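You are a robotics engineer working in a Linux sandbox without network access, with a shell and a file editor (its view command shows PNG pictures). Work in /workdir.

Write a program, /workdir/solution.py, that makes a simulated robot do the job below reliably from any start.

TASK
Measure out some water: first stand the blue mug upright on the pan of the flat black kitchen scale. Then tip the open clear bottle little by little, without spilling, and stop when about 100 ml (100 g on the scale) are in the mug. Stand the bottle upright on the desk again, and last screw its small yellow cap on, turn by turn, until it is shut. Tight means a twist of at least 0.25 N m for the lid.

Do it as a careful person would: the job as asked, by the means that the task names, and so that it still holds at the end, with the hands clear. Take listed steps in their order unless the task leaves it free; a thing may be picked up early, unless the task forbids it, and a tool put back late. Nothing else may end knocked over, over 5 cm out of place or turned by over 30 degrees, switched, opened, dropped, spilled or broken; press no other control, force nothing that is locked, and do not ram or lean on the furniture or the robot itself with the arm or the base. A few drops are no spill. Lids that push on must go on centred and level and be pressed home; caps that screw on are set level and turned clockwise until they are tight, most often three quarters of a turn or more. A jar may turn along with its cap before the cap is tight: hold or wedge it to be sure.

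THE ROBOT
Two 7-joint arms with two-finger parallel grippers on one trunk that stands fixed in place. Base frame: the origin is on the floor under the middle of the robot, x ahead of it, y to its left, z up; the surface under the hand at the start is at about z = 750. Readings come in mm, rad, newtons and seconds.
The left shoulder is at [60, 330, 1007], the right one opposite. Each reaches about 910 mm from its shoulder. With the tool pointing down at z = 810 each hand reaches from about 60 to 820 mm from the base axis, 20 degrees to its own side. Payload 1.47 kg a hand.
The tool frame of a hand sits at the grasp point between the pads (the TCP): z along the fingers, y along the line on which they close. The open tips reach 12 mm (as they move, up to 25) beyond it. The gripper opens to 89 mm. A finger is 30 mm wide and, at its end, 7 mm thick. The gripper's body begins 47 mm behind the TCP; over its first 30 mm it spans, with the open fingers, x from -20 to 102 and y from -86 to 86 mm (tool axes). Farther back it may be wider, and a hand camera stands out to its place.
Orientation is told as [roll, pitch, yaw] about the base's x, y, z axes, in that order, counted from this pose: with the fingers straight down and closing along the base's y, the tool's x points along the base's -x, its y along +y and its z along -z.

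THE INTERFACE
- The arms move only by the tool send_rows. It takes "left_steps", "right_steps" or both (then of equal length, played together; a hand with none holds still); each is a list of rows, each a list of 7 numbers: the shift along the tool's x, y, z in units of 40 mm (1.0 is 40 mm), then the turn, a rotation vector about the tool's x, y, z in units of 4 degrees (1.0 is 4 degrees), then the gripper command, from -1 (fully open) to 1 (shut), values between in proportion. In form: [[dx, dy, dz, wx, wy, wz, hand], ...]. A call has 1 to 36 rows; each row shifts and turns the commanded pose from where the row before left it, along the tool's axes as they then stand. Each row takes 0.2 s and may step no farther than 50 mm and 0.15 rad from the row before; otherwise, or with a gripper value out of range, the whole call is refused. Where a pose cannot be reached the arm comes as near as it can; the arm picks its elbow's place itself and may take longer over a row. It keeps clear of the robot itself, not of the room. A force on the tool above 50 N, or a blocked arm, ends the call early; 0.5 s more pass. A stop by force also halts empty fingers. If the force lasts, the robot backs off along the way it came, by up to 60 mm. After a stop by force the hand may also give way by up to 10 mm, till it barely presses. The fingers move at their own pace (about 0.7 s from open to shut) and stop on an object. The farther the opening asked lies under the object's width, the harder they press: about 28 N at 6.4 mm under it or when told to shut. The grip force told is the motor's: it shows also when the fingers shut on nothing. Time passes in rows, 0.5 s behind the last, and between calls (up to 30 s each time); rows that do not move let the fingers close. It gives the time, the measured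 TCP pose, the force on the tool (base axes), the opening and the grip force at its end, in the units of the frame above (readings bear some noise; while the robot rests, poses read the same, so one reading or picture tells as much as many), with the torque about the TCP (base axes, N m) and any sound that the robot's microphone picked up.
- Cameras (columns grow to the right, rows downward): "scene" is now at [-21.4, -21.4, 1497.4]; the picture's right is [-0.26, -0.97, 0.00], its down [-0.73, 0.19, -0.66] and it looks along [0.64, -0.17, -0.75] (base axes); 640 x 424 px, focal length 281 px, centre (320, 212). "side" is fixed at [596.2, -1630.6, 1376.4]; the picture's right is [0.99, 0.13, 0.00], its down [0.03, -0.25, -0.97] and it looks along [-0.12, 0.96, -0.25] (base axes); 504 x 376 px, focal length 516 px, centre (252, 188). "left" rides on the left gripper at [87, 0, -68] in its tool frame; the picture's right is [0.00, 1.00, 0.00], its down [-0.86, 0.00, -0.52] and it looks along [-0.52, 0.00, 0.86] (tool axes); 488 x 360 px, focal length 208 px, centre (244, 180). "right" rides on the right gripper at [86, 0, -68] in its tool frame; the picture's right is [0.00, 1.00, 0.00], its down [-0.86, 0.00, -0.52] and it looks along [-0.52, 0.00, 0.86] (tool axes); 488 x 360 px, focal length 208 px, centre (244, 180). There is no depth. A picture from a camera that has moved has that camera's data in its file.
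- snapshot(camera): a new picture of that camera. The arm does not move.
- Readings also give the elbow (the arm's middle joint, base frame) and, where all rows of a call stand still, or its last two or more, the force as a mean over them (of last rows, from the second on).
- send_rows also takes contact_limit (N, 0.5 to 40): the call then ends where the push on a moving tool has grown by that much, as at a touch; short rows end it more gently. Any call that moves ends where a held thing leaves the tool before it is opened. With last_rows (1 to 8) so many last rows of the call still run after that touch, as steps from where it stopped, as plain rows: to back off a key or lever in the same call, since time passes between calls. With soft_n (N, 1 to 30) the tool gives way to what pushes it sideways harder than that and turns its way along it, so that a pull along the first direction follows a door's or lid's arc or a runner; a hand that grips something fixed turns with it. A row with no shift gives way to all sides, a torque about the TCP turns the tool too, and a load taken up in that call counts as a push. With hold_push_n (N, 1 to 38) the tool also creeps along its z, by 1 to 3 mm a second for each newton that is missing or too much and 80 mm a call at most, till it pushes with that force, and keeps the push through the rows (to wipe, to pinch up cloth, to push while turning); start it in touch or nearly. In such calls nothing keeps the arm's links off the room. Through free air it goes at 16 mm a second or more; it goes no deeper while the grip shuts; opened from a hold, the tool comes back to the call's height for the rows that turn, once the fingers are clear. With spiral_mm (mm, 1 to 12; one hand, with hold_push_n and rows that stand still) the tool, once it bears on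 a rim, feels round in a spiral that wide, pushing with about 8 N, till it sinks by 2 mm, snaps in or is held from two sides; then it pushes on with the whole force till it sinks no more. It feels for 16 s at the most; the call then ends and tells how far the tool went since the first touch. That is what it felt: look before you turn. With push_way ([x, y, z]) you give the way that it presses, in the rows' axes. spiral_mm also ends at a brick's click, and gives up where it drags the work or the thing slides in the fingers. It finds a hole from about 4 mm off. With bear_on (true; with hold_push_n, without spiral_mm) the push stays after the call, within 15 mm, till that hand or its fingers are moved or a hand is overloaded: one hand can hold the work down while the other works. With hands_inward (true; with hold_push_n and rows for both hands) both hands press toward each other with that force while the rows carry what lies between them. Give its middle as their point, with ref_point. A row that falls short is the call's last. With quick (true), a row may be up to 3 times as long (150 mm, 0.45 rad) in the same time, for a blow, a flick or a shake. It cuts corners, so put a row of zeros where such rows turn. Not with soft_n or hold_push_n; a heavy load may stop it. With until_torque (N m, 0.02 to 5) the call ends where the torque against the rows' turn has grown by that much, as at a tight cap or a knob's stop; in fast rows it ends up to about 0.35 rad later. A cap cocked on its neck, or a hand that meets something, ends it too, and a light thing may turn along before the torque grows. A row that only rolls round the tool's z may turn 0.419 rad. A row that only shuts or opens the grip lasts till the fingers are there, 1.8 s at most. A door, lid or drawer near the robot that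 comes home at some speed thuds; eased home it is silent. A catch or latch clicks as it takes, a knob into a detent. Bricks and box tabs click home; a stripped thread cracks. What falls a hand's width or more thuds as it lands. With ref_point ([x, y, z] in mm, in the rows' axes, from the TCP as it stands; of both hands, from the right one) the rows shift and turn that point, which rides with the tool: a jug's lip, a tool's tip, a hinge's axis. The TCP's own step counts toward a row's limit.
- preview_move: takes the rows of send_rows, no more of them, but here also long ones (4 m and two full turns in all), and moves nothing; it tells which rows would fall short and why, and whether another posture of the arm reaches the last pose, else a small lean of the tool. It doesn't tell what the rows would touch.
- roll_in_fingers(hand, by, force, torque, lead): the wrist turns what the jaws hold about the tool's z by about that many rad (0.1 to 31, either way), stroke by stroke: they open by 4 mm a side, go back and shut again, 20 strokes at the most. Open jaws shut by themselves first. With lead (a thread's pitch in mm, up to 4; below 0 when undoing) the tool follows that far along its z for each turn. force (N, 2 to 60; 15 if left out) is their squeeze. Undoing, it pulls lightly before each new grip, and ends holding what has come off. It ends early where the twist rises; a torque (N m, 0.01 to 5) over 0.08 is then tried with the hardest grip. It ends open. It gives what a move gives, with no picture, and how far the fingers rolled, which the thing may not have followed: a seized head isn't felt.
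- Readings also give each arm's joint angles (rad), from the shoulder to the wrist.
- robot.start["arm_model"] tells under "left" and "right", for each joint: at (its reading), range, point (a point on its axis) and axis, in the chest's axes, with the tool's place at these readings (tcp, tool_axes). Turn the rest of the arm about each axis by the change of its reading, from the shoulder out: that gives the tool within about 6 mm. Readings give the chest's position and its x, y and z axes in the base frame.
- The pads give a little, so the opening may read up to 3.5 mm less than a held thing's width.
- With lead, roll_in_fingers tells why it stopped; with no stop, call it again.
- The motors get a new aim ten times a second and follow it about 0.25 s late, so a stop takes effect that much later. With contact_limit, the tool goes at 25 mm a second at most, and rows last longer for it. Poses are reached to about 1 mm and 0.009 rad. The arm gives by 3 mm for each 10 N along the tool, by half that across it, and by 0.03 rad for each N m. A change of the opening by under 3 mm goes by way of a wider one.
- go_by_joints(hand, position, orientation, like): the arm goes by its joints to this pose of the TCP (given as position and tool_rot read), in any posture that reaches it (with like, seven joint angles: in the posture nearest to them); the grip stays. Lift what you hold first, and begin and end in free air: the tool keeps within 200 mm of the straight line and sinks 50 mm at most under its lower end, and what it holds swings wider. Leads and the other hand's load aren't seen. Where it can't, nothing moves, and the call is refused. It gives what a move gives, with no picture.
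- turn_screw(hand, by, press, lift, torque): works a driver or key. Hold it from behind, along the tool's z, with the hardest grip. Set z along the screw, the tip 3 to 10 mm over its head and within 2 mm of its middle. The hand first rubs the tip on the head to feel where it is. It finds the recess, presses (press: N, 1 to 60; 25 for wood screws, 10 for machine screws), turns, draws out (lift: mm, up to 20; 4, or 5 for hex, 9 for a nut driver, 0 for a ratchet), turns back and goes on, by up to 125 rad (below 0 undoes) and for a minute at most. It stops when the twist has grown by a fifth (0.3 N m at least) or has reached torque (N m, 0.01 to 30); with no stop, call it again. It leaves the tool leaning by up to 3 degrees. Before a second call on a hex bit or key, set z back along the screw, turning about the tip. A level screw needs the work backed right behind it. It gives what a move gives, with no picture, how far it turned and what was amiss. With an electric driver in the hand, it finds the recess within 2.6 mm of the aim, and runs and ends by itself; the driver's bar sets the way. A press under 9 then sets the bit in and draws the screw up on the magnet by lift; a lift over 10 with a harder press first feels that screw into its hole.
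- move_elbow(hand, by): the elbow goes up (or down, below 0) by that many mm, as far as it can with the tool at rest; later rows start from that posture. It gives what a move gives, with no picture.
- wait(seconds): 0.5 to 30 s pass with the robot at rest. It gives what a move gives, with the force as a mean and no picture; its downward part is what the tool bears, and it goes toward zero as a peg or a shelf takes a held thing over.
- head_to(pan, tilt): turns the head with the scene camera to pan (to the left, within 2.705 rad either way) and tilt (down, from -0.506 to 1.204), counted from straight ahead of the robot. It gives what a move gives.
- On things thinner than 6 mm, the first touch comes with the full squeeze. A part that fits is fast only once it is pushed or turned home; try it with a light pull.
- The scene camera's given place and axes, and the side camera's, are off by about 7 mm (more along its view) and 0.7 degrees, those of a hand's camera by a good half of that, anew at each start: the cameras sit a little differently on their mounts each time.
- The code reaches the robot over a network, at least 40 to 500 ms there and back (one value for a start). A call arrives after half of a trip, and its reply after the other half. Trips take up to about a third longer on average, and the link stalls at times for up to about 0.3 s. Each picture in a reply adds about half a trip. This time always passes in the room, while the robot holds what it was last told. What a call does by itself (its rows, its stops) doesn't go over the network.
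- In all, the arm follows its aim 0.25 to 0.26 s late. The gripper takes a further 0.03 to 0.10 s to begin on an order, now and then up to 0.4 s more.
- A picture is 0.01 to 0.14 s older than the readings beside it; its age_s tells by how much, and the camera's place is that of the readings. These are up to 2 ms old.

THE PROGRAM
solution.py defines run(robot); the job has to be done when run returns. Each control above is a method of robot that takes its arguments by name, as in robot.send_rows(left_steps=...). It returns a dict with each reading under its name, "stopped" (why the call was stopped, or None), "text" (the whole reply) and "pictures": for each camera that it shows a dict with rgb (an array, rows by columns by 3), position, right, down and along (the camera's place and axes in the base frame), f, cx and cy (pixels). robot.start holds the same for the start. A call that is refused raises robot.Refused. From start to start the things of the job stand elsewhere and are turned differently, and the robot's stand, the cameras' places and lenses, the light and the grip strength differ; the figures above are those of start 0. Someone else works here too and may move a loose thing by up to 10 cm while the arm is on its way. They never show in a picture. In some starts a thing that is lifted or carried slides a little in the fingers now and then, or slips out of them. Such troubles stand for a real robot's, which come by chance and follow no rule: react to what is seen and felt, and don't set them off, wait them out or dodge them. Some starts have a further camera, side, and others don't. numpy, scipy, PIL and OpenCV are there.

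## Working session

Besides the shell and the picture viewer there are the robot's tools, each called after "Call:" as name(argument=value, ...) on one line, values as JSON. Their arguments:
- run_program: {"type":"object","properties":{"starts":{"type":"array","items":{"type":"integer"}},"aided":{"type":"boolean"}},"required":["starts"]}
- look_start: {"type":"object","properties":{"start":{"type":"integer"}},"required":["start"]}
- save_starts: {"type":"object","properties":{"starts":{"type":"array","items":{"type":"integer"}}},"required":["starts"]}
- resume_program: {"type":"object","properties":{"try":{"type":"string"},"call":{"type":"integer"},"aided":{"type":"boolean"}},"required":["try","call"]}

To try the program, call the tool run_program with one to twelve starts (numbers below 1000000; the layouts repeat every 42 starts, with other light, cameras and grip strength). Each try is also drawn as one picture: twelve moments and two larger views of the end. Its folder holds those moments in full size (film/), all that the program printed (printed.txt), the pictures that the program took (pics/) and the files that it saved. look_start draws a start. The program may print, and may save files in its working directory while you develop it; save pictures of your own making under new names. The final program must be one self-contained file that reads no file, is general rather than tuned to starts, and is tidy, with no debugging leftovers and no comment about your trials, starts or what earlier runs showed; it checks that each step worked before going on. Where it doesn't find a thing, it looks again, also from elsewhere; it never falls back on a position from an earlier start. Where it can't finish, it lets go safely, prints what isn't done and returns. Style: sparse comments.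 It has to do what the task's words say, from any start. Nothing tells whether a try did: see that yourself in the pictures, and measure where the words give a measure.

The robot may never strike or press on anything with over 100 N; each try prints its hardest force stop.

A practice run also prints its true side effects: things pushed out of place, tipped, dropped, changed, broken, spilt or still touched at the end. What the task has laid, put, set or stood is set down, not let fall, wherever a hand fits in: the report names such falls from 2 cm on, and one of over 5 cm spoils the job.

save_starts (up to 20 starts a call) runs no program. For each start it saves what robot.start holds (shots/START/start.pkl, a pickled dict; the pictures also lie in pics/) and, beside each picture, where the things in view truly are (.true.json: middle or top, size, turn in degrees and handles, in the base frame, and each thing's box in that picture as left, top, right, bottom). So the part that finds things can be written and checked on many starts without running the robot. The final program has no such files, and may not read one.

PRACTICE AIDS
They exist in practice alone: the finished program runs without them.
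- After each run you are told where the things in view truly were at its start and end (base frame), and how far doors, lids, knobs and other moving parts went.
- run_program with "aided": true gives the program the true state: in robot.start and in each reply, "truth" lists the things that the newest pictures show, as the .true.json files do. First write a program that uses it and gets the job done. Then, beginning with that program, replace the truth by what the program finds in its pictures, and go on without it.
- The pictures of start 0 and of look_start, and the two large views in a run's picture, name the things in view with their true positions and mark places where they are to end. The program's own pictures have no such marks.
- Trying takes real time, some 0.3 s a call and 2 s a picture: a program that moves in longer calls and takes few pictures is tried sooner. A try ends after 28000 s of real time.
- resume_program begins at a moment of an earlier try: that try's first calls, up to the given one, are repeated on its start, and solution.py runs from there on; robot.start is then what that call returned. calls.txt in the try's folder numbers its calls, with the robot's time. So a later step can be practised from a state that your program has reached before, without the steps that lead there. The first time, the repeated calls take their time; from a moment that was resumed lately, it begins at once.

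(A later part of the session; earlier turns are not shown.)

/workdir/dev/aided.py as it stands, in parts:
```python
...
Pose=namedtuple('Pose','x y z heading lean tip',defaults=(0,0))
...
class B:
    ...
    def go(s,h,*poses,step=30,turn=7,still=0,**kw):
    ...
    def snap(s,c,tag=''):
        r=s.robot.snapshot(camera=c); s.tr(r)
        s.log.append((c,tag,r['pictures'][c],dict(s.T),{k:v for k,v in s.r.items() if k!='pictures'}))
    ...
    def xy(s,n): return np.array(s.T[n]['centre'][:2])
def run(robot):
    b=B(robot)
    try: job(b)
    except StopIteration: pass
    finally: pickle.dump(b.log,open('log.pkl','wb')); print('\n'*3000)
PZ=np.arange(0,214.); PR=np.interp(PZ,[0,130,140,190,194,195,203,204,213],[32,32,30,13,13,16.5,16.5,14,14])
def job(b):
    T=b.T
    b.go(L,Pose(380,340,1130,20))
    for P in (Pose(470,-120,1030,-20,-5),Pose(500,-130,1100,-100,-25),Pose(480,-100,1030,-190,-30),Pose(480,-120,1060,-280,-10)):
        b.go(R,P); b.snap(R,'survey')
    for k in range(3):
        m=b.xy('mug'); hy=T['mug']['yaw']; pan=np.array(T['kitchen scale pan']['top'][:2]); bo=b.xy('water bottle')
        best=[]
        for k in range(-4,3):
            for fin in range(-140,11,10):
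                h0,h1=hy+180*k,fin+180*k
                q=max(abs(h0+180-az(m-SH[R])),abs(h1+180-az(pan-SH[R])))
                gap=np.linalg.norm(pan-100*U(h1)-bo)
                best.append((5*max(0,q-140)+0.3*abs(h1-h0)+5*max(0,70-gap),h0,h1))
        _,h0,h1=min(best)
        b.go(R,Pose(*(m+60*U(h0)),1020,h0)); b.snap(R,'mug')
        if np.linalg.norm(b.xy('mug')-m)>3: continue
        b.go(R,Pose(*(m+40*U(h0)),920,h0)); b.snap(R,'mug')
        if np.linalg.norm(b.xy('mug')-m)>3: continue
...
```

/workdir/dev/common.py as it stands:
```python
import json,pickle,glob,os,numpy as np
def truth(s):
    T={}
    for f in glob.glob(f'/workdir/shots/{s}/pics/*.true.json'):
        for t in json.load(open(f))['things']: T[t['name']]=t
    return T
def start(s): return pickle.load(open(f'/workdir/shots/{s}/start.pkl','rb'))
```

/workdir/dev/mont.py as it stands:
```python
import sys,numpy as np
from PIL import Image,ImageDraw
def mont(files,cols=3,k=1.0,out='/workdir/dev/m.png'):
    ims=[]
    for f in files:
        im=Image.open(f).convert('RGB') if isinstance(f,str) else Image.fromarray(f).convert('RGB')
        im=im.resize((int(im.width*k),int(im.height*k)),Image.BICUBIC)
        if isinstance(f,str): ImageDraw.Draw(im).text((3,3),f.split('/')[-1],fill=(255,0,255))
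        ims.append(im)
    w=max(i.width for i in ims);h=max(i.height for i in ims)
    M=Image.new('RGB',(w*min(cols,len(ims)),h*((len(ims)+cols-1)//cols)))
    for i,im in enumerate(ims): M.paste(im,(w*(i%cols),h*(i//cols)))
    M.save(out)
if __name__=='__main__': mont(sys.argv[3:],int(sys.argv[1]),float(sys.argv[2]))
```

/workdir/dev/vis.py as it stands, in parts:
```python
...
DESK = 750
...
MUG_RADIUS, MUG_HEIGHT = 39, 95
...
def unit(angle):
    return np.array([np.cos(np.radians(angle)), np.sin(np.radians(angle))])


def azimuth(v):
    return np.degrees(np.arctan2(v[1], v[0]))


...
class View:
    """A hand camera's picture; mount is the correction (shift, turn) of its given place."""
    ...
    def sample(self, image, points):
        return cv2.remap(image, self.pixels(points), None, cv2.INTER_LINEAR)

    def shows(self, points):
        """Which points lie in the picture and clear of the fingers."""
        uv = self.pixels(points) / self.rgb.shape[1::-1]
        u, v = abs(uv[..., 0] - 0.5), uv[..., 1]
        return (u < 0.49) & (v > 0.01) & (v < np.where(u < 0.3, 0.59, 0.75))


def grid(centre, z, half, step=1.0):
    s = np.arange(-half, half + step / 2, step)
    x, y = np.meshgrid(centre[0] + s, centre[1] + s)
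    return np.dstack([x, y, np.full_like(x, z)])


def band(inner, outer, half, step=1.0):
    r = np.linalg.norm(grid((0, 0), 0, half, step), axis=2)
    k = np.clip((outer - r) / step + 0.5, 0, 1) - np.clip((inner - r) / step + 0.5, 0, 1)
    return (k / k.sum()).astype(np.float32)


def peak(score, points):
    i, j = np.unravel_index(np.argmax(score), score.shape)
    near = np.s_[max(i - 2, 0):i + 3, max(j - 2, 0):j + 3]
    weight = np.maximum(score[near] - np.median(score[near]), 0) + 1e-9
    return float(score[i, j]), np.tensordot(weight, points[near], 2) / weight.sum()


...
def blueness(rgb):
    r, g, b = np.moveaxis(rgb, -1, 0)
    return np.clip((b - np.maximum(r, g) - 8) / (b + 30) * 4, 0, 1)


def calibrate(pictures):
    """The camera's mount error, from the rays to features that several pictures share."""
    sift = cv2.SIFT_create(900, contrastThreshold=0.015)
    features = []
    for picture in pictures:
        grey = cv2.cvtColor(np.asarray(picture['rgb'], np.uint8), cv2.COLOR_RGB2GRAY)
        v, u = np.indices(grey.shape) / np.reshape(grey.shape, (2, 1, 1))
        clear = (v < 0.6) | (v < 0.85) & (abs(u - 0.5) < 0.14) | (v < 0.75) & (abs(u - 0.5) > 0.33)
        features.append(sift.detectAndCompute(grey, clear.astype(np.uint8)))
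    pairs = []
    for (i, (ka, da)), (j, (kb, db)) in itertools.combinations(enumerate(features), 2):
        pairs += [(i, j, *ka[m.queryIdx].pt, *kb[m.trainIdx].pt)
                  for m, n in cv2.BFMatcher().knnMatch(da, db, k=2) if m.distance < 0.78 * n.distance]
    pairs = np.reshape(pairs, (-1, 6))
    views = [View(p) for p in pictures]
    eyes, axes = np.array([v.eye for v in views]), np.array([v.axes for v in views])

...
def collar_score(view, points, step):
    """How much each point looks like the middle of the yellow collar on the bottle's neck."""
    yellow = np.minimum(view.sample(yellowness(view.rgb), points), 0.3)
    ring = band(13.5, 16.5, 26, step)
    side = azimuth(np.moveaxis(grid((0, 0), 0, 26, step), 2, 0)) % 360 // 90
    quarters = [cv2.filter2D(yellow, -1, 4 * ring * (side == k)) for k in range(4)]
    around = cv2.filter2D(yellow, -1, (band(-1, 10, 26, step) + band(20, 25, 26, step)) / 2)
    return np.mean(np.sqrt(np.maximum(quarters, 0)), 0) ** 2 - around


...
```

View /workdir/dev/m.png

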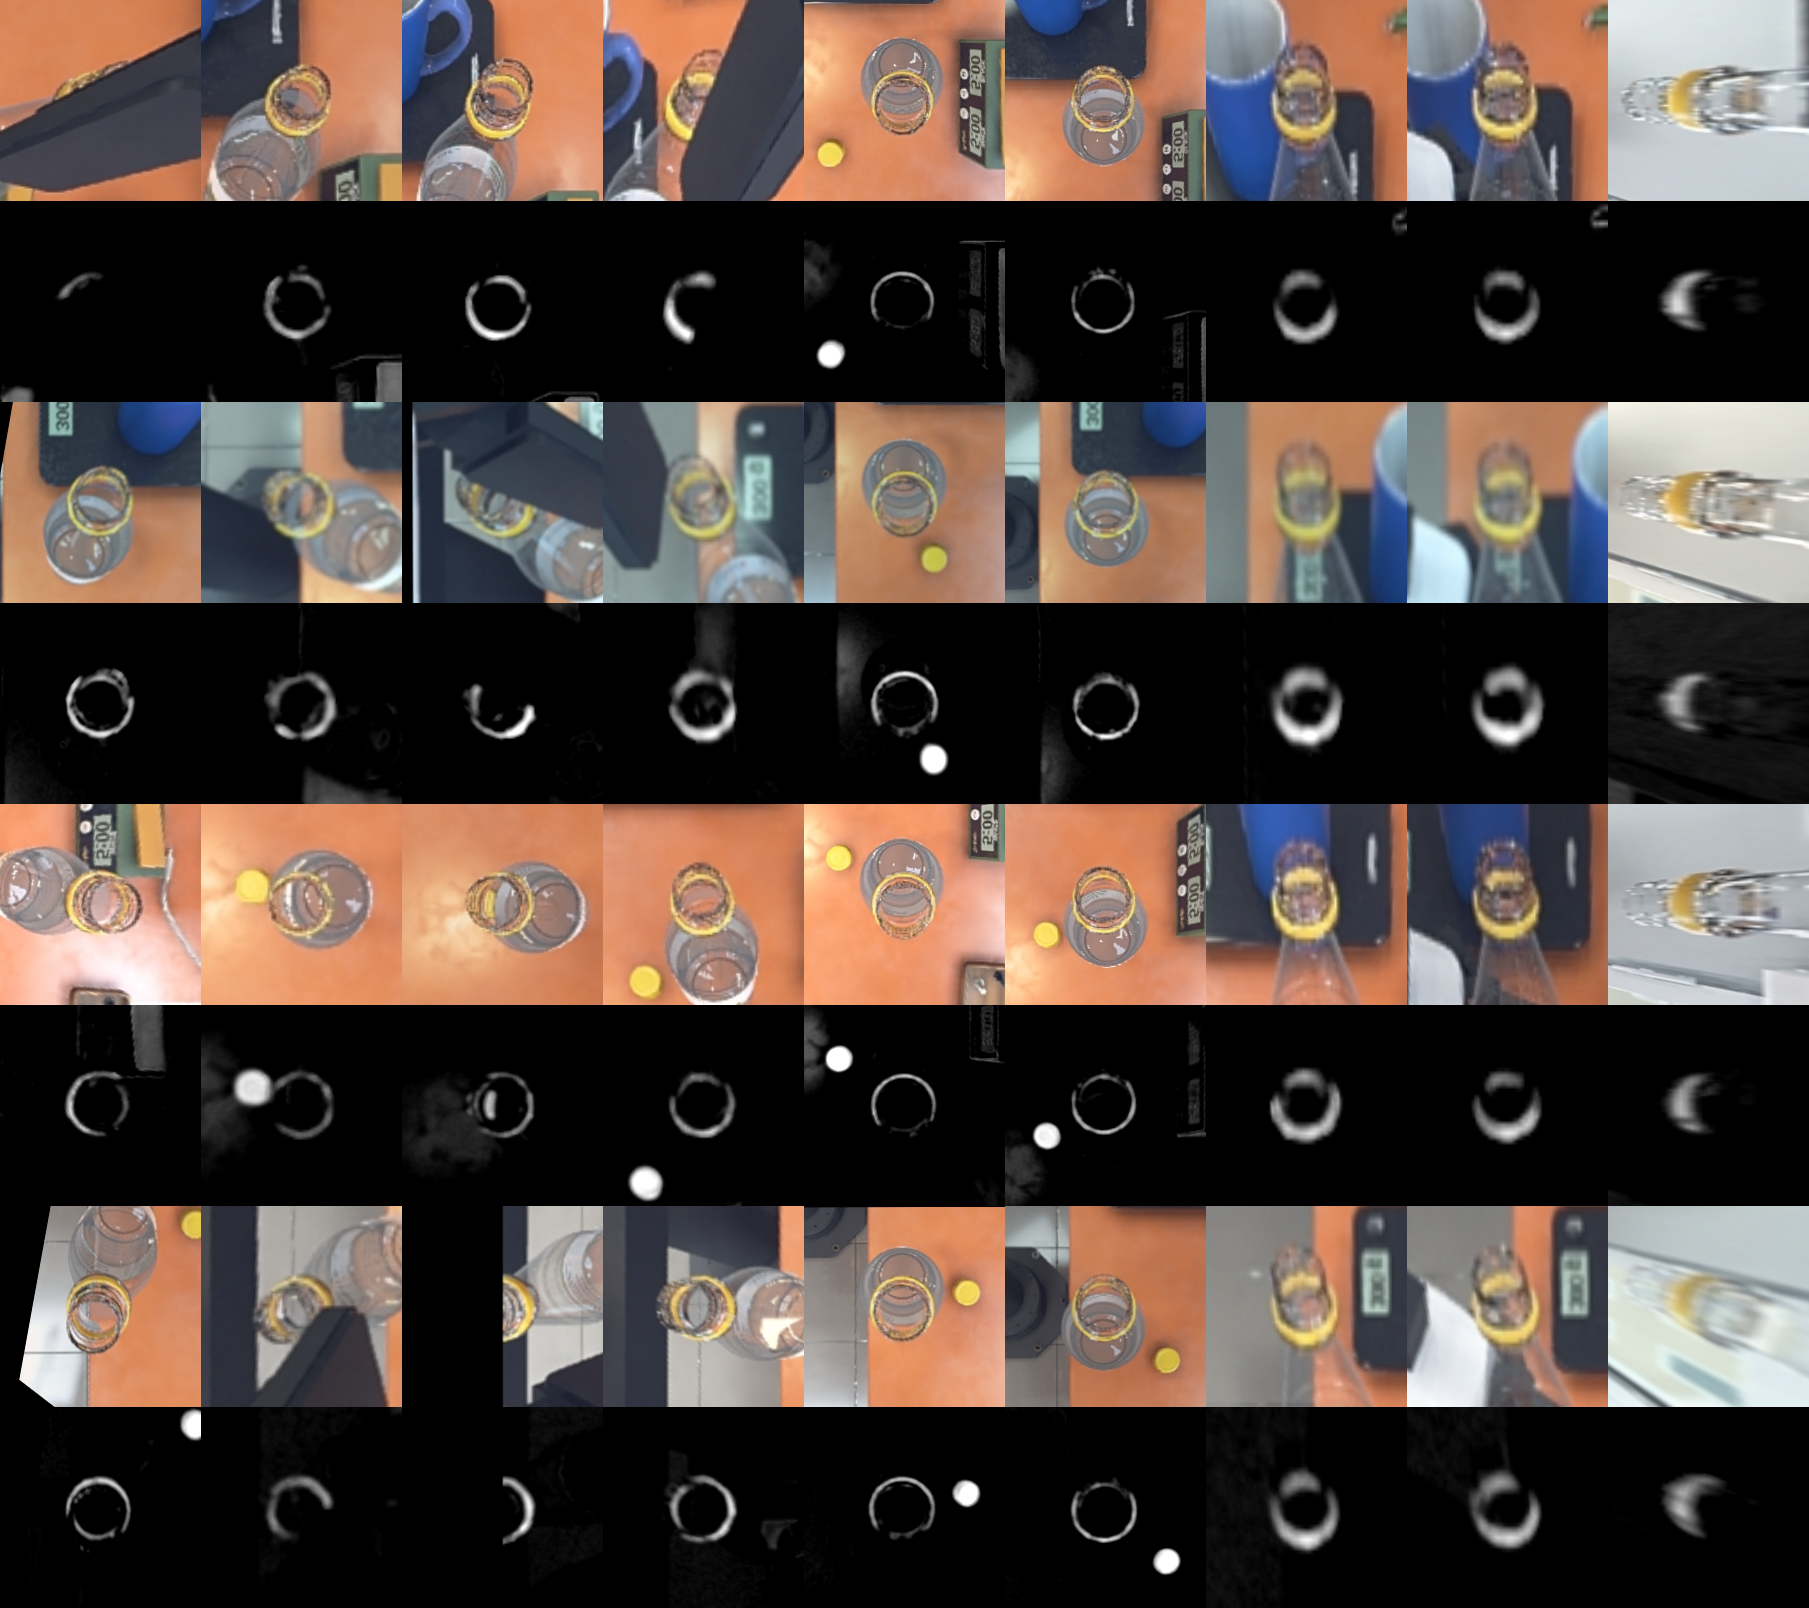

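```bash
cd /workdir/dev; python - <<'E'
s=open('vis.py').read()
a=s.index('    def shows'); b=s.index('def grid')
s=s[:a]+'''    def shows(self, points):
        return self.sample(unobstructed(self.rgb.shape), points) > 0


def unobstructed(shape):
    """Mask of the part of a hand camera's picture that the open fingers leave free."""
    v, u = np.indices(shape[:2]) / np.reshape(shape[:2], (2, 1, 1))
    u = abs(u - 0.5)
    return ((v < 0.6) | (v < 0.9) & (u < 0.14) | (v < 0.75) & (u > 0.33)).astype(np.uint8)


'''+s[b:]
s=s.replace('''        v, u = np.indices(grey.shape) / np.reshape(grey.shape, (2, 1, 1))
        clear = (v < 0.6) | (v < 0.85) & (abs(u - 0.5) < 0.14) | (v < 0.75) & (abs(u - 0.5) > 0.33)
        features.append(sift.detectAndCompute(grey, clear.astype(np.uint8)))''','''        features.append(sift.detectAndCompute(grey, unobstructed(grey.shape)))''')
s=s.replace('def peak(','''def weigh(image, kernel):
    return cv2.filter2D(np.float32(image), -1, np.float32(kernel), borderType=cv2.BORDER_CONSTANT)


def peak(''')
import re
s=re.sub(r'cv2\.filter2D\((yellow|pale|bright), -1, ',r'weigh(\1, ',s)
s+='''

def find_blue(view):
    """Rough place of the largest mug-sized blue patch on the desk."""
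    points = grid((480, -100), DESK + MUG_HEIGHT / 2, 450, 3)
    blue = (view.sample(blueness(view.rgb), points) > 0.7) & (abs(points[..., 0] - 480) < 260)
    blue = cv2.morphologyEx(blue.astype(np.uint8), cv2.MORPH_CLOSE, np.ones((9, 9)))
    count, labels, stats, _ = cv2.connectedComponentsWithStats(blue)
    area = np.r_[0, 9 * stats[1:, cv2.CC_STAT_AREA]]
    find_blue.s=np.sort(area)[::-1][:2]
    return points[labels == area.argmax()].mean(0)[:2] if area.max() > 1500 else None


def find_rim(view, near, reach, heights):
    """Middle of the mug's white rim, at whichever of the heights fits best."""
    white = np.minimum(view.rgb[..., 0], view.rgb[..., 2])
    edge = band(35, 37.5, 42) - band(38.5, 41, 42)
    side = azimuth(np.moveaxis(grid((0, 0), 0, 42), 2, 0)) % 360 // 60
    found = []
    for z in heights:
        points = grid(near, z, reach + 42)
        patch = np.log(view.sample(white, points) + 25)
        steps = np.array([weigh(patch, balanced(edge * (side == k))) for k in range(6)])
        blue = weigh(view.sample(blueness(view.rgb), points), band(38, 60, 60))
        score = np.mean(np.sign(steps) * np.sqrt(abs(steps)), 0) * np.minimum(blue / 0.02, 1)
        found.append(peak(score[42:-42, 42:-42], points[42:-42, 42:-42]))
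    score, at = max(found, key=lambda f: f[0])
    find_rim.s=score
    return at if score > 0.4 else None


def balanced(kernel):
    return kernel / np.where(kernel > 0, kernel[kernel > 0].sum(), -kernel[kernel < 0].sum())


def find_handle(view, rim):
    """Azimuth of the mug's handle, seen from above."""
    angles = np.arange(360.0)
    arc = [(50, 14), (58, 14), (64, 18), (69, 26), (72, 38)]
    points = np.array([np.c_[rim[:2] + out * unit(angles).T, np.full(360, rim[2] - down)] for out, down in arc])
    blue = view.sample(blueness(view.rgb), points).mean(0)
    offset = abs((angles[:, None] - angles + 180) % 360 - 180)
    score = (np.maximum(8 - offset, 0) / 64 - (abs(offset - 16) < 5) / 18) @ blue
    find_handle.s=score.max()
    return angles[score.argmax()] if score.max() > 0.3 else None
'''
open('vis.py','w').write(s)
E
cat > t3.py <<'E'
import pickle,time,numpy as np
from vis import *
np.set_printoptions(suppress=True,precision=1,linewidth=200)
for s in (1,2,3,8,32,33):
    log=pickle.load(open(f'../runs/012_start{s}/log.pkl','rb')); M=pickle.load(open(f'mount{s}.pkl','rb'))
    print('start',s)
    for e in log:
        if e[0]!='right' or 'mug' not in e[3]: continue
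        v=View(e[2],M['right']); t=np.array(e[3]['mug']['centre'])+[0,0,47.5]
        if e[1]=='survey':
            b=find_blue(v); print('  blue',None if b is None else (b-t[:2]).round(),find_blue.s,end='')
        elif e[1] in('mug','mugon'):
            t0=time.time(); r=find_rim(v,t+20,130,[845 if e[1]=='mug' else 863]); h=None if r is None else find_handle(v,r)
            print('\n  ',e[1],round(e[4]['right_position'][2]),None if r is None else r-t,'%.2f'%find_rim.s,None if h is None else (h-e[3]['mug']['yaw']+180)%360-180,'%.2f'%find_handle.s,end='')
        elif e[1]=='mugheld':
            p=e[4]['right_position']; t0=time.time(); r=find_rim(v,p,15,p[2]+np.arange(-21,32,3)); print(' | held',None if r is None else r-t,'%.2f'%find_rim.s,end='')
    print()
E
python t3.py;  python t1.py | grep -E "bottle|^   r"
```

```text
start 1
  blue [-13.   4.] [6786    0]  blue [-11.  12.] [5319    0]  blue [-7. 10.] [3636    0]  blue [-7.  8.] [3987    0]  blue [-5. 18.] [2853    0]
   mug 1020 [ -3.  -18.    0.5] 0.62 0.0 0.90
   mug 920 [ -2.9 -17.7   0.5] 0.60 0.0 0.92
   mug 876 [ -2.1 -18.7   0.5] 0.59 0.0 0.70 | held [ -3.  -11.9   3.1] 0.61 | held [ -2.3 -12.4   2.7] 0.62 | held [-12.6  -1.9   3.2] 0.69 | held [-12.3  -2.5   2.3] 0.75
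   mugon 921 [-18.   -2.6   0.5] 0.60 0.0 0.53
   mugon 1018 [-18.1  -2.8   0.5] 0.64 1.0 0.56
start 2
  blue None [900  72]  blue [-6. 43.] [2745   81]  blue [ 6. 44.] [2061  279]  blue [15. 16.] [2178    0]  blue None [270   9]
   mug 1021 [-6.6 18.1  0.5] 0.61 0.0 0.62
   mug 921 [-93.3   1.5   0.5] 0.53 None 0.06
   mug 1020 [-7.6 17.8  0.5] 0.64 1.0 0.61
   mug 1019 [-7.3 17.5  0.5] 0.61 0.0 0.60
   mug 921 [-7.2 17.7  0.5] 0.57 0.0 0.63
   mug 875 [-7.  17.2  0.5] 0.58 0.0 0.59 | held [-6.6 15.7  1.5] 0.76 | held [-5.3 15.7  1.2] 0.74 | held [-6.5 16.8  1.5] 0.61 | held [-3.5 10.5  6.8] 0.64
   mugon 919 [-6.9 18.4  0.5] 0.59 1.0 0.37
   mugon 1020 [-7.  18.4  0.5] 0.71 1.0 0.46
start 3
  blue None [1377  261]  blue [-5. 41.] [2475  333]  blue [ 8. 20.] [3087   81]  blue [17. -4.] [2322  153]  blue None [405 297]
   mug 1020 [-7.3 16.3  0.5] 0.64 0.0 0.79
   mug 921 [-7.5 16.7  0.5] 0.65 0.0 0.81
   mug 874 [-8.1 16.6  0.5] 0.56 0.0 0.71 | held [ 2.7  5.8 10.4] 0.65 | held [2.  6.3 9.6] 0.66 | held [ 0.5  5.4 10.3] 0.66 | held [3.1 5.4 9.5] 0.65
   mugon 920 [-8.4 15.1  0.5] 0.48 1.0 0.39
   mugon 1020 [-8.3 15.4  0.5] 0.65 1.0 0.50
start 8
  blue [-32.  28.] [2493  108]  blue [-10.  19.] [6300    0]  blue [ 2. 15.] [5409    0]  blue [ 3. 12.] [6552    0]  blue None [0]
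   mug 1019 [-15.    8.3   0.5] 0.53 0.0 0.82
   mug 921 [-15.6   8.    0.5] 0.45 0.0 0.83
   mug 875 None 0.39 None 0.83 | held [-11.1   5.9   4.6] 0.72 | held [-14.6   7.4   2.3] 0.85
start 32
  blue None [423 387]  blue None [810 540]  blue [16.  7.] [2610   72]  blue [16. 15.] [2547  144]  blue None [900 342]
   mug 1019 [-12.6  12.6   0.5] 0.60 1.0 0.80
   mug 920 [-13.3  12.6   0.5] 0.68 1.0 0.80
   mug 876 [-13.7  12.3   0.5] 0.74 1.0 0.62 | held [-2.5  7.8  9.4] 0.64 | held [-10.9   9.8   2.4] 0.61 | held [-1.8  8.4  8.8] 0.63 | held [-2.   7.9  8.5] 0.63
   mugon 920 [-13.2  12.2   0.5] 0.54 2.0 0.38
   mugon 1020 [-12.8  12.    0.5] 0.69 1.0 0.49
start 33
  blue [-12.  15.] [3870    0]  blue [ 7. 17.] [2376    0]  blue [10. 17.] [1890    0]  blue [ 9. 16.] [1962    0]  blue None [540   0]
   mug 1020 [-16.9  -8.4   0.5] 0.51 0.0 0.84
   mug 920 [-60.8 124.4   0.5] 0.50 None 0.10
   mug 876 [-16.3  -8.6   0.5] 0.58 None 0.00
   mug 1020 [-16.5  -8.3   0.5] 0.50 0.0 0.85
   mug 921 [-85.7 130.4   0.5] 0.49 None 0.08
   mug 874 [-16.9  -8.6   0.5] 0.46 0.0 0.69 | held [-6.9 -7.5  9. ] 0.56 | held [-7.3 -7.7  9. ] 0.53 | held [-11.    1.5   8.6] 0.56 | held [-10.2   2.    8.1] 0.53
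   mugon 920 [-17.8  -2.4   0.5] 0.62 1.0 0.52
   mugon 1020 [-17.9  -2.3   0.5] 0.56 1.0 0.57
   bottle [-1.  -0.5] 0.085
   bottle [-2.5  2.3] 0.111
   r[-1.2  0.7]0.08 r[-1.2  0.3]0.09 w[-0.7  2.6]0.13 w[-0.5  2.7]0.13 w[-0.5  2.5]0.14 w[-0.3  2.2]0.15 w[-0.8  1.9]0.13 cap[-1.6 -0.4]0.28 cap[-1.7  0.6]0.29 cap[-1.2  1.6]0.29 n[-91.8   1.6]0.09
   bottle [0.8 0.1] 0.056
   bottle [-0.2  0.9] 0.144
   r[ 0.  -0.4]0.14 r[0.3 2.3]0.15 w[0.5 1.7]0.20 w[0.2 1.5]0.20 w[0.6 1.7]0.20 w[0.3 1.6]0.20 w[-0.1  1.7]0.18
   bottle None 0.024
   bottle [-0.7 -0.5] 0.069
   r[-0.5 -0.1]0.09 r[-0.8 -0.9]0.10 w[-0.4  0.1]0.17 w[-0.4  0.1]0.18 w[-0.2  0.2]0.17 w[-0.5  0.2]0.18 w[-0.4  0.1]0.12
   bottle [-0.1  0.5] 0.1
   bottle [-1.7 -2.3] 0.033
   bottle None 0.026
   bottle [-1.   1.3] 0.104
   r[-1.2  0.3]0.10 r[-0.6  1.9]0.11 w[-0.9  1.6]0.16 w[-1.1  1.5]0.15 w[-1.   1.5]0.17 w[-1.2  1.5]0.16 w[-0.9  1.2]0.15 cap[-1.   1.4]0.29 cap[-1.5  0.6]0.29 cap[-1.7  0.2]0.27 n[-90.    1.4]0.09
```

```bash
cd /workdir/dev; cat > t2.py <<'E'
import pickle,time,numpy as np
from vis import *
from mont import mont
ims=[]
def blueness(rgb):
    r, g, b = np.moveaxis(rgb, -1, 0)
    return np.clip((b - np.maximum(r, g)) / (b + 30) *2.5, 0, 1)
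for s in (2,8,32,33):
    log=pickle.load(open(f'../runs/012_start{s}/log.pkl','rb')); M=pickle.load(open(f'mount{s}.pkl','rb'))
    E=[e for e in log if e[0]=='right' and e[1]=='survey'][2:3]+[e for e in log if e[1]=='mug'][-3:]+[e for e in log if e[1]=='mugheld'][1:2]
    ims+=[e[2]['rgb'] for e in E]+[(blueness(e[2]['rgb'].astype(float))*255).astype(np.uint8) for e in E]
mont(ims,5,0.6)
E
python t2.py
```

```text
(no output)
```

View /workdir/dev/m.png

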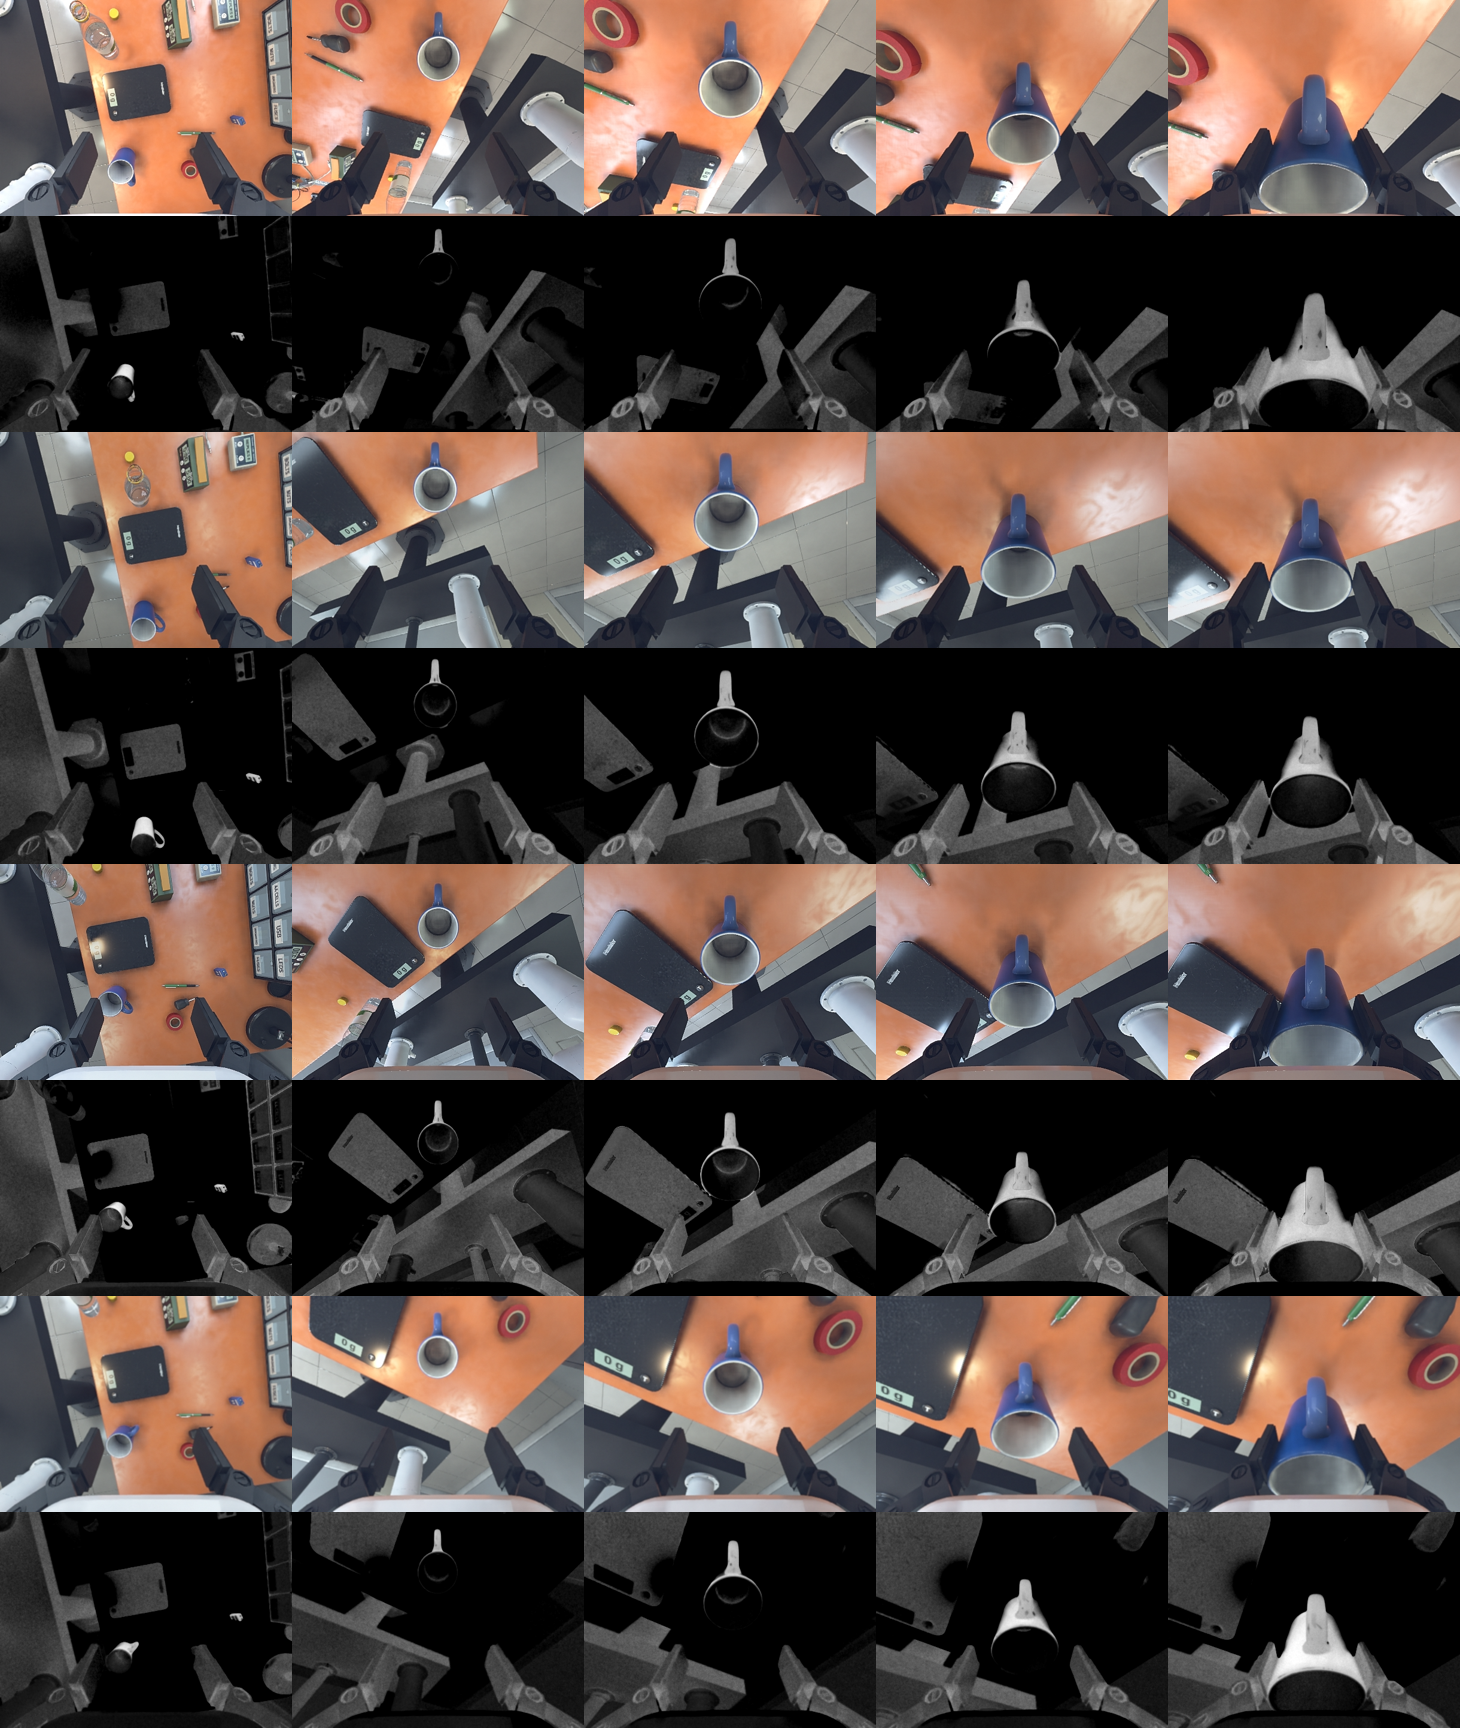

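```bash
cd /workdir/dev; python - <<'E'
s=open('vis.py').read()
s=s.replace("return np.clip((b - np.maximum(r, g) - 8) / (b + 30) * 4, 0, 1)","return np.clip((b - np.maximum(r, g) - 0.08 * b) / 12 - 1, 0, 1)")
a=s.index('def find_blue'); b=s.index('def find_handle')
s=s[:a]+'''def find_blue(views, near, reach):
    """Rough place of the mug."""
    points = grid(near, DESK + MUG_HEIGHT / 2, reach, 4)
    blue = sum(v.sample(blueness(v.rgb), points) for v in views)
    blue /= np.maximum(sum(v.shows(points) for v in views), len(views) / 2 + 0.5)
    score, at = peak(weigh(blue, band(-9, 45, 48, 4)), points)
    find_blue.s=score
    return at[:2] if score > 0.08 else None


def find_rim(view, near, reach, heights):
    """Middle of the mug's white rim, at whichever of the heights fits best."""
    white = np.log(np.minimum(view.rgb[..., 0], view.rgb[..., 2]) + 25)
    inward = -grid((0, 0), 0, 42) / 38 * band(37, 39, 42)[..., None]
    found = []
    for z in heights:
        points = grid(near, z, reach + 42)
        dy, dx = np.gradient(cv2.GaussianBlur(view.sample(white, points), (0, 0), 0.7))
        size = np.hypot(dx, dy) + 0.03
        found.append(peak(weigh(dx / size, inward[..., 0]) + weigh(dy / size, inward[..., 1]), points))
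    score, at = max(found, key=lambda f: f[0])
    find_rim.s=score
    return at if score > 0.38 else None


'''+s[b:]
s=s.replace("return np.mean(np.sqrt(np.maximum(quarters, 0)), 0) ** 2 - around","return np.mean(np.sqrt(np.maximum(quarters, 0)), 0) ** 2 - around")
s=s.replace("(band(-1, 10, 26, step) + band(20, 25, 26, step)) / 2","band(-9, 8, 26, step) + band(21, 25, 26, step) / 2")
open('vis.py','w').write(s)
s=open('t3.py').read()
s=s.replace("+[0,0,47.5]","+np.r_[-18*unit(e[3]['mug']['yaw']),47]").replace("b=find_blue(v);","b=find_blue([v],(480,-150),400);").replace("find_blue.s,","'%.2f'%find_blue.s,")
open('t3.py','w').write(s)
E
python t3.py;  python t1.py | grep -E "bottle|^   r"
```

```text
start 1
  blue [-20.  13.] 0.77  blue [-9. 31.] 0.67  blue [-2. 24.] 0.57  blue [-2. 24.] 0.62  blue [-2. 33.] 0.43
   mug 1020 [-1.1 -0.2  1. ] 0.67 0.0 0.90
   mug 920 [-1.1 -0.2  1. ] 0.66 0.0 0.93
   mug 876 [-0.5 -1.1  1. ] 0.55 1.0 0.70 | held [-0.8  2.6  3.6] 0.67 | held [-0.4  3.   3.2] 0.63 | held [2.2 0.4 3.7] 0.76 | held [3.5 0.4 2.8] 0.73
   mugon 921 [-0.7  0.3  1. ] 0.54 0.0 0.61
   mugon 1018 [-0.4  0.2  1. ] 0.53 1.0 0.77
start 2
  blue [-6. 13.] 0.21  blue [-1. 17.] 0.45  blue [ 4. 17.] 0.37  blue [22.  7.] 0.28  blue [392.  58.] 0.10
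   mug 1021 [-0.3  1.1  1. ] 0.66 0.0 0.85
   mug 921 [-2.7  6.4  1. ] 0.54 None 0.00
   mug 1020 [-1.3  0.8  1. ] 0.69 0.0 0.82
   mug 1019 [-1.   0.6  1. ] 0.66 0.0 0.82
   mug 921 [-1.   0.9  1. ] 0.62 0.0 0.88
   mug 875 [-0.9  0.5  1. ] 0.55 0.0 0.78 | held [-0.3 -1.2  2. ] 0.69 | held [ 1.  -1.2  1.7] 0.69 | held [-0.2  0.2  2. ] 0.58 | held [-0.4 -0.5  1.3] 0.59
   mugon 919 [-0.8  1.7  1. ] 0.55 0.0 0.65
   mugon 1020 [-0.9  1.7  1. ] 0.68 0.0 0.72
start 3
  blue [-3. 10.] 0.27  blue [ 0. 12.] 0.41  blue [10. 10.] 0.40  blue [ 31. -13.] 0.27  blue [351.  -4.] 0.12
   mug 1020 [0.9 0.3 1. ] 0.66 0.0 0.88
   mug 921 [0.7 0.7 1. ] 0.57 0.0 0.92
   mug 874 [104.1 -49.    1. ] 0.41 -110.0 0.37 | held [  2.3 -15.2  10.9] 0.50 | held [  9.8 -10.   10.1] 0.49 | held [  9.6 -10.6  10.8] 0.46 | held [  4.6 -14.6  10. ] 0.46
   mugon 920 [ 0.3 -0.1  1. ] 0.44 1.0 0.58
   mugon 1020 [0.7 0.2 1. ] 0.59 1.0 0.76
start 8
  blue [-9. 12.] 0.44  blue [-3. 20.] 0.78  blue [ 6. 18.] 0.61  blue [ 8. 19.] 0.70  blue None 0.05
   mug 1019 [1.3 0.6 1. ] 0.54 0.0 0.89
   mug 921 [0.6 0.5 1. ] 0.42 0.0 0.92
   mug 875 [ 48.4 -95.9   1. ] 0.45 107.0 0.45 | held [ 5.2 -1.4  5.1] 0.62 | held [ 0.9 -0.3  2.8] 0.75
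start 32
  blue [354.  12.] 0.13  blue [353.  16.] 0.15  blue [21. -3.] 0.31  blue [21.  2.] 0.34  blue [ 35. -13.] 0.17
   mug 1019 [0.9 0.9 1. ] 0.68 1.0 0.88
   mug 920 [0.1 1.1 1. ] 0.66 1.0 0.91
   mug 876 [-0.1  0.5  1. ] 0.67 1.0 0.76 | held [10.5 -5.   9.9] 0.45 | held [ 3.3 -2.1  2.9] 0.54 | held [ 4.3 -0.9  3.3] 0.44 | held [11.7 -4.3  9. ] 0.44
   mugon 920 [0.4 0.9 1. ] 0.52 1.0 0.57
   mugon 1020 [0.9 1.  1. ] 0.66 0.0 0.75
start 33
  blue [-6. 17.] 0.49  blue [21. 26.] 0.35  blue [20. 29.] 0.33  blue [18. 30.] 0.33  blue [32. 15.] 0.10
   mug 1020 [-1.4  0.4  1. ] 0.60 0.0 0.88
   mug 920 [-1.3  0.1  1. ] 0.65 0.0 0.91
   mug 876 [-0.8  0.2  1. ] 0.71 None 0.00
   mug 1020 [-1.1  0.4  1. ] 0.61 0.0 0.89
   mug 921 [-1.   0.2  1. ] 0.60 0.0 0.91
   mug 874 [-1.4 -0.   1. ] 0.55 0.0 0.74 | held [2.1 1.6 3.5] 0.49 | held [2.5 2.4 3.5] 0.42 | held [2.8 1.3 3.1] 0.50 | held [3.7 1.6 2.6] 0.49
   mugon 920 [-0.3  0.7  1. ] 0.62 1.0 0.65
   mugon 1020 [-0.4  0.8  1. ] 0.57 1.0 0.77
   bottle [-1.  -0.5] 0.086
   bottle [-2.5  2.3] 0.112
   r[-1.2  0.7]0.08 r[-1.2  0.3]0.09 w[-0.6  2.6]0.13 w[-0.4  2.8]0.13 w[-0.5  2.6]0.14 w[-0.3  2.4]0.15 w[-0.7  2.1]0.13 cap[-1.6 -0.4]0.28 cap[-1.7  0.6]0.29 cap[-1.2  1.6]0.29 n[-1.4  0.2]0.06
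   bottle [0.9 0.1] 0.057
   bottle [-0.2  0.9] 0.143
   r[ 0.  -0.5]0.13 r[0.3 2.3]0.15 w[0.6 1.9]0.21 w[0.2 1.5]0.21 w[0.5 1.7]0.21 w[0.3 1.6]0.20 w[-0.1  1.7]0.19
   bottle None 0.024
   bottle [-0.3 -0.5] 0.061
   r[-0.5 -0.1]0.09 r[-0.8 -0.9]0.10 w[-0.4  0.2]0.18 w[-0.4  0.2]0.19 w[-0.1  0.2]0.17 w[-0.5  0.2]0.19 w[-0.4  0.2]0.13
   bottle [-0.5  0.5] 0.101
   bottle [-1.8 -2.2] 0.034
   bottle None 0.026
   bottle [-1.   1.3] 0.104
   r[-1.2  0.3]0.10 r[-0.7  2. ]0.11 w[-0.9  1.7]0.16 w[-1.1  1.6]0.16 w[-1.   1.6]0.18 w[-1.2  1.6]0.17 w[-0.9  1.2]0.16 cap[-1.   1.4]0.29 cap[-1.5  0.6]0.29 cap[-1.7  0.2]0.27 n[-0.4  1. ]0.07
```

```bash
cd /workdir; python - <<'E'
s=open('dev/aided.py').read()
s=s[:s.index('def job(b):')]+'''def job(b):
    lcd=b.xy('kitchen scale')-[86,0]
    b.go(R,Pose(380,-400,1120,-20))
    r=b.robot.preview_move(left_steps=[[0,-14,0,0,0,0,-1]]); print({k:v for k,v in r.items() if k not in('pictures','truth')})
    r=b.robot.preview_move(left_steps=[[0,-1,0,0,0,0,-1],[0,0,1,0,0,0,-1]]); print({k:v for k,v in r.items() if k not in('pictures','truth')})
    p=lcd+[50,0]; b.g[L]=1
    b.go(L,Pose(*p,1050,0),Pose(*p,815,0)); b.go(L,Pose(*p,780,0),step=2,contact_limit=2); b.snap(L,'lcd')
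    for f in (1.3,2.2,2.9,3.7,4.4,5.1,5.6,6.3,7.1,7.6,8.2,8.6,9.3):
        b.robot.send_rows(left_steps=[[0]*6+[1]]*5,hold_push_n=f,bear_on=True); b.snap(L,'lcd')
    b.go(L,Pose(*p,1050,0))
'''
s=s.replace("; print('\\n'*3000)","")
open('solution.py','w').write(s)
E
```

```text
(no output)
```

Call:
run_program(starts=[0], aided=true)

```text
start 0: the program ran to its end; ended at 40 s after 33 calls; force stops 0; side effects: none; picture: runs/013_start0/film.png
truly, at the start (base frame, mm): mug middle [411.0, -317.0, 797.0], turned -129.0 degrees; kitchen scale pan top [498.0, -70.0, 768.0], turned -90.0 degrees; water bottle middle [540.0, 103.0, 856.0], turned -88.0 degrees; orange desk middle [717.0, 380.0, 375.0], turned -90.0 degrees; kitchen scale tare button middle [394.0, -125.0, 769.0], slid to -0.0 (shut 0.0, open 2.0); kitchen scale middle [480.0, -70.0, 759.0], turned -90.0 degrees; lid middle [450.0, 200.0, 756.0], turned -90.0 degrees
truly, at the end (base frame, mm): mug middle [411.0, -317.0, 797.0], turned -129.0 degrees; kitchen scale pan top [498.0, -70.0, 768.0], turned -90.0 degrees; water bottle middle [540.0, 103.0, 856.0], turned -88.0 degrees; orange desk middle [717.0, 380.0, 375.0], turned -90.0 degrees; kitchen scale tare button middle [394.0, -125.0, 769.0], slid to -0.0 (shut 0.0, open 2.0); kitchen scale middle [480.0, -70.0, 759.0], turned -90.0 degrees; clock reset key middle [615.0, 100.0, 767.0], slid to -0.0 (shut 0.0, open 2.0); clock lever middle [658.0, 130.0, 800.0], turned to 3.5 degrees (shut -4.0, open 4.0); lid middle [450.0, 200.0, 756.0], turned -90.0 degrees; chess clock middle [645.0, 130.0, 773.0], turned -90.0 degrees; pen middle [670.0, -250.0, 755.0], turned -10.0 degrees; stubby screwdriver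 middle [680.0, -310.0, 766.0], turned 10.0 degrees; insulating tape middle [625.0, -380.0, 759.0], turned -90.0 degrees
truly, parts that move: kitchen scale tare button slides from 0 (shut) to 2 (open) mm: -0 at the start, -0 to -0 on the way, -0 at the end; clock lever turns from -4 (shut) to 4 (open) degrees: 3.5 at the start, 3.5 to 3.5 on the way, 3.5 at the end; top desk pedestal drawer slides from 0 (shut) to 455 (open) mm: 0 at the start, 0 to 0 on the way, 0 at the end; clock reset key slides from 0 (shut) to 2 (open) mm: -0 at the start, -0 to -0 on the way, -0 at the end
   TRUE mug [411.0, -317.0, 797.0] -129.0 0 in tool [ -54. -157.  303.]
   TRUE water bottle [540.0, 103.0, 856.0] -88.0 0 in tool [-183.  263.  244.]
   TRUE kitchen scale [480.0, -70.0, 759.0] -90.0 0 in tool [-123.   90.  341.]
   TRUE lid [450.0, 200.0, 756.0] -90.0 0 in tool [-113.    1.  406.]
 r 2.5 [378.8, -399.4, 1120.2] F [-1.0, 0.9, 0.0] o 88.9 0.1 q [ 0.74 -0.67 -0.62  2.04 -0.37  1.66 -2.6 ]
{'stopped': None, 'text': 'left hand would fall short: row 1 (row 1: the arm is stretched; short by 176.0 mm and 0.0 rad; no clear posture reaches the last pose from here)', 'left hand would fall short': 'row 1 (row 1: the arm is stretched; short by 176.0 mm and 0.0 rad; no clear posture reaches the last pose from here)'}
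{'stopped': None, 'text': 'every row is in reach', 'every row is in reach': ''}
 l 7.4 [442.7, -71.9, 816.2] F [-1.0, -0.9, 0.3] o 0.0 22.2 q [ 1.14  0.5  -0.37  1.86  0.24  0.83 -2.49]
 l 10.8 [444.7, -69.6, 792.2] F [0.4, -0.1, 0.6] o 0.0 23.0 q [ 1.12  0.54 -0.35  1.87  0.26  0.77 -2.51] stopped in row 14 (left hand): the force on the tool changed by as much as was asked; the commanded pose now lies on the row's line, as far along as t
 l 40.1 [442.8, -69.3, 1043.6] F [0.4, 0.7, -0.6] o 0.0 22.6 q [ 1.14  0.27 -0.39  1.51  0.11  1.38 -2.4 ]
```

```bash
cd /workdir/dev; cat > t4.py <<'E'
import pickle,time,numpy as np
from vis import *
from mont import mont
log=pickle.load(open('../runs/013_start0/log.pkl','rb'))
l4=pickle.load(open('../runs/004_start0/log.pkl','rb'))
m=calibrate([r['pictures'][c] for c,r,st in l4[:12] if c=='left']); print(m); pickle.dump({'left':m},open('mount0.pkl','wb'))
ims=[]
for e in log:
    if e[1]!='lcd': continue
    v=View(e[2],m); u,w=np.meshgrid(np.arange(-36,36.01,.2),np.arange(-16,16.01,.2))
    ims.append(v.sample(v.rgb,np.dstack([394-w,-70-u,0*u+768.5])).astype(np.uint8))
mont(ims,4,1)
E
python t4.py
```

```text
[-2.1366105  -2.12067653  0.58773194  0.01444281 -0.33561459 -0.25772897]
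```

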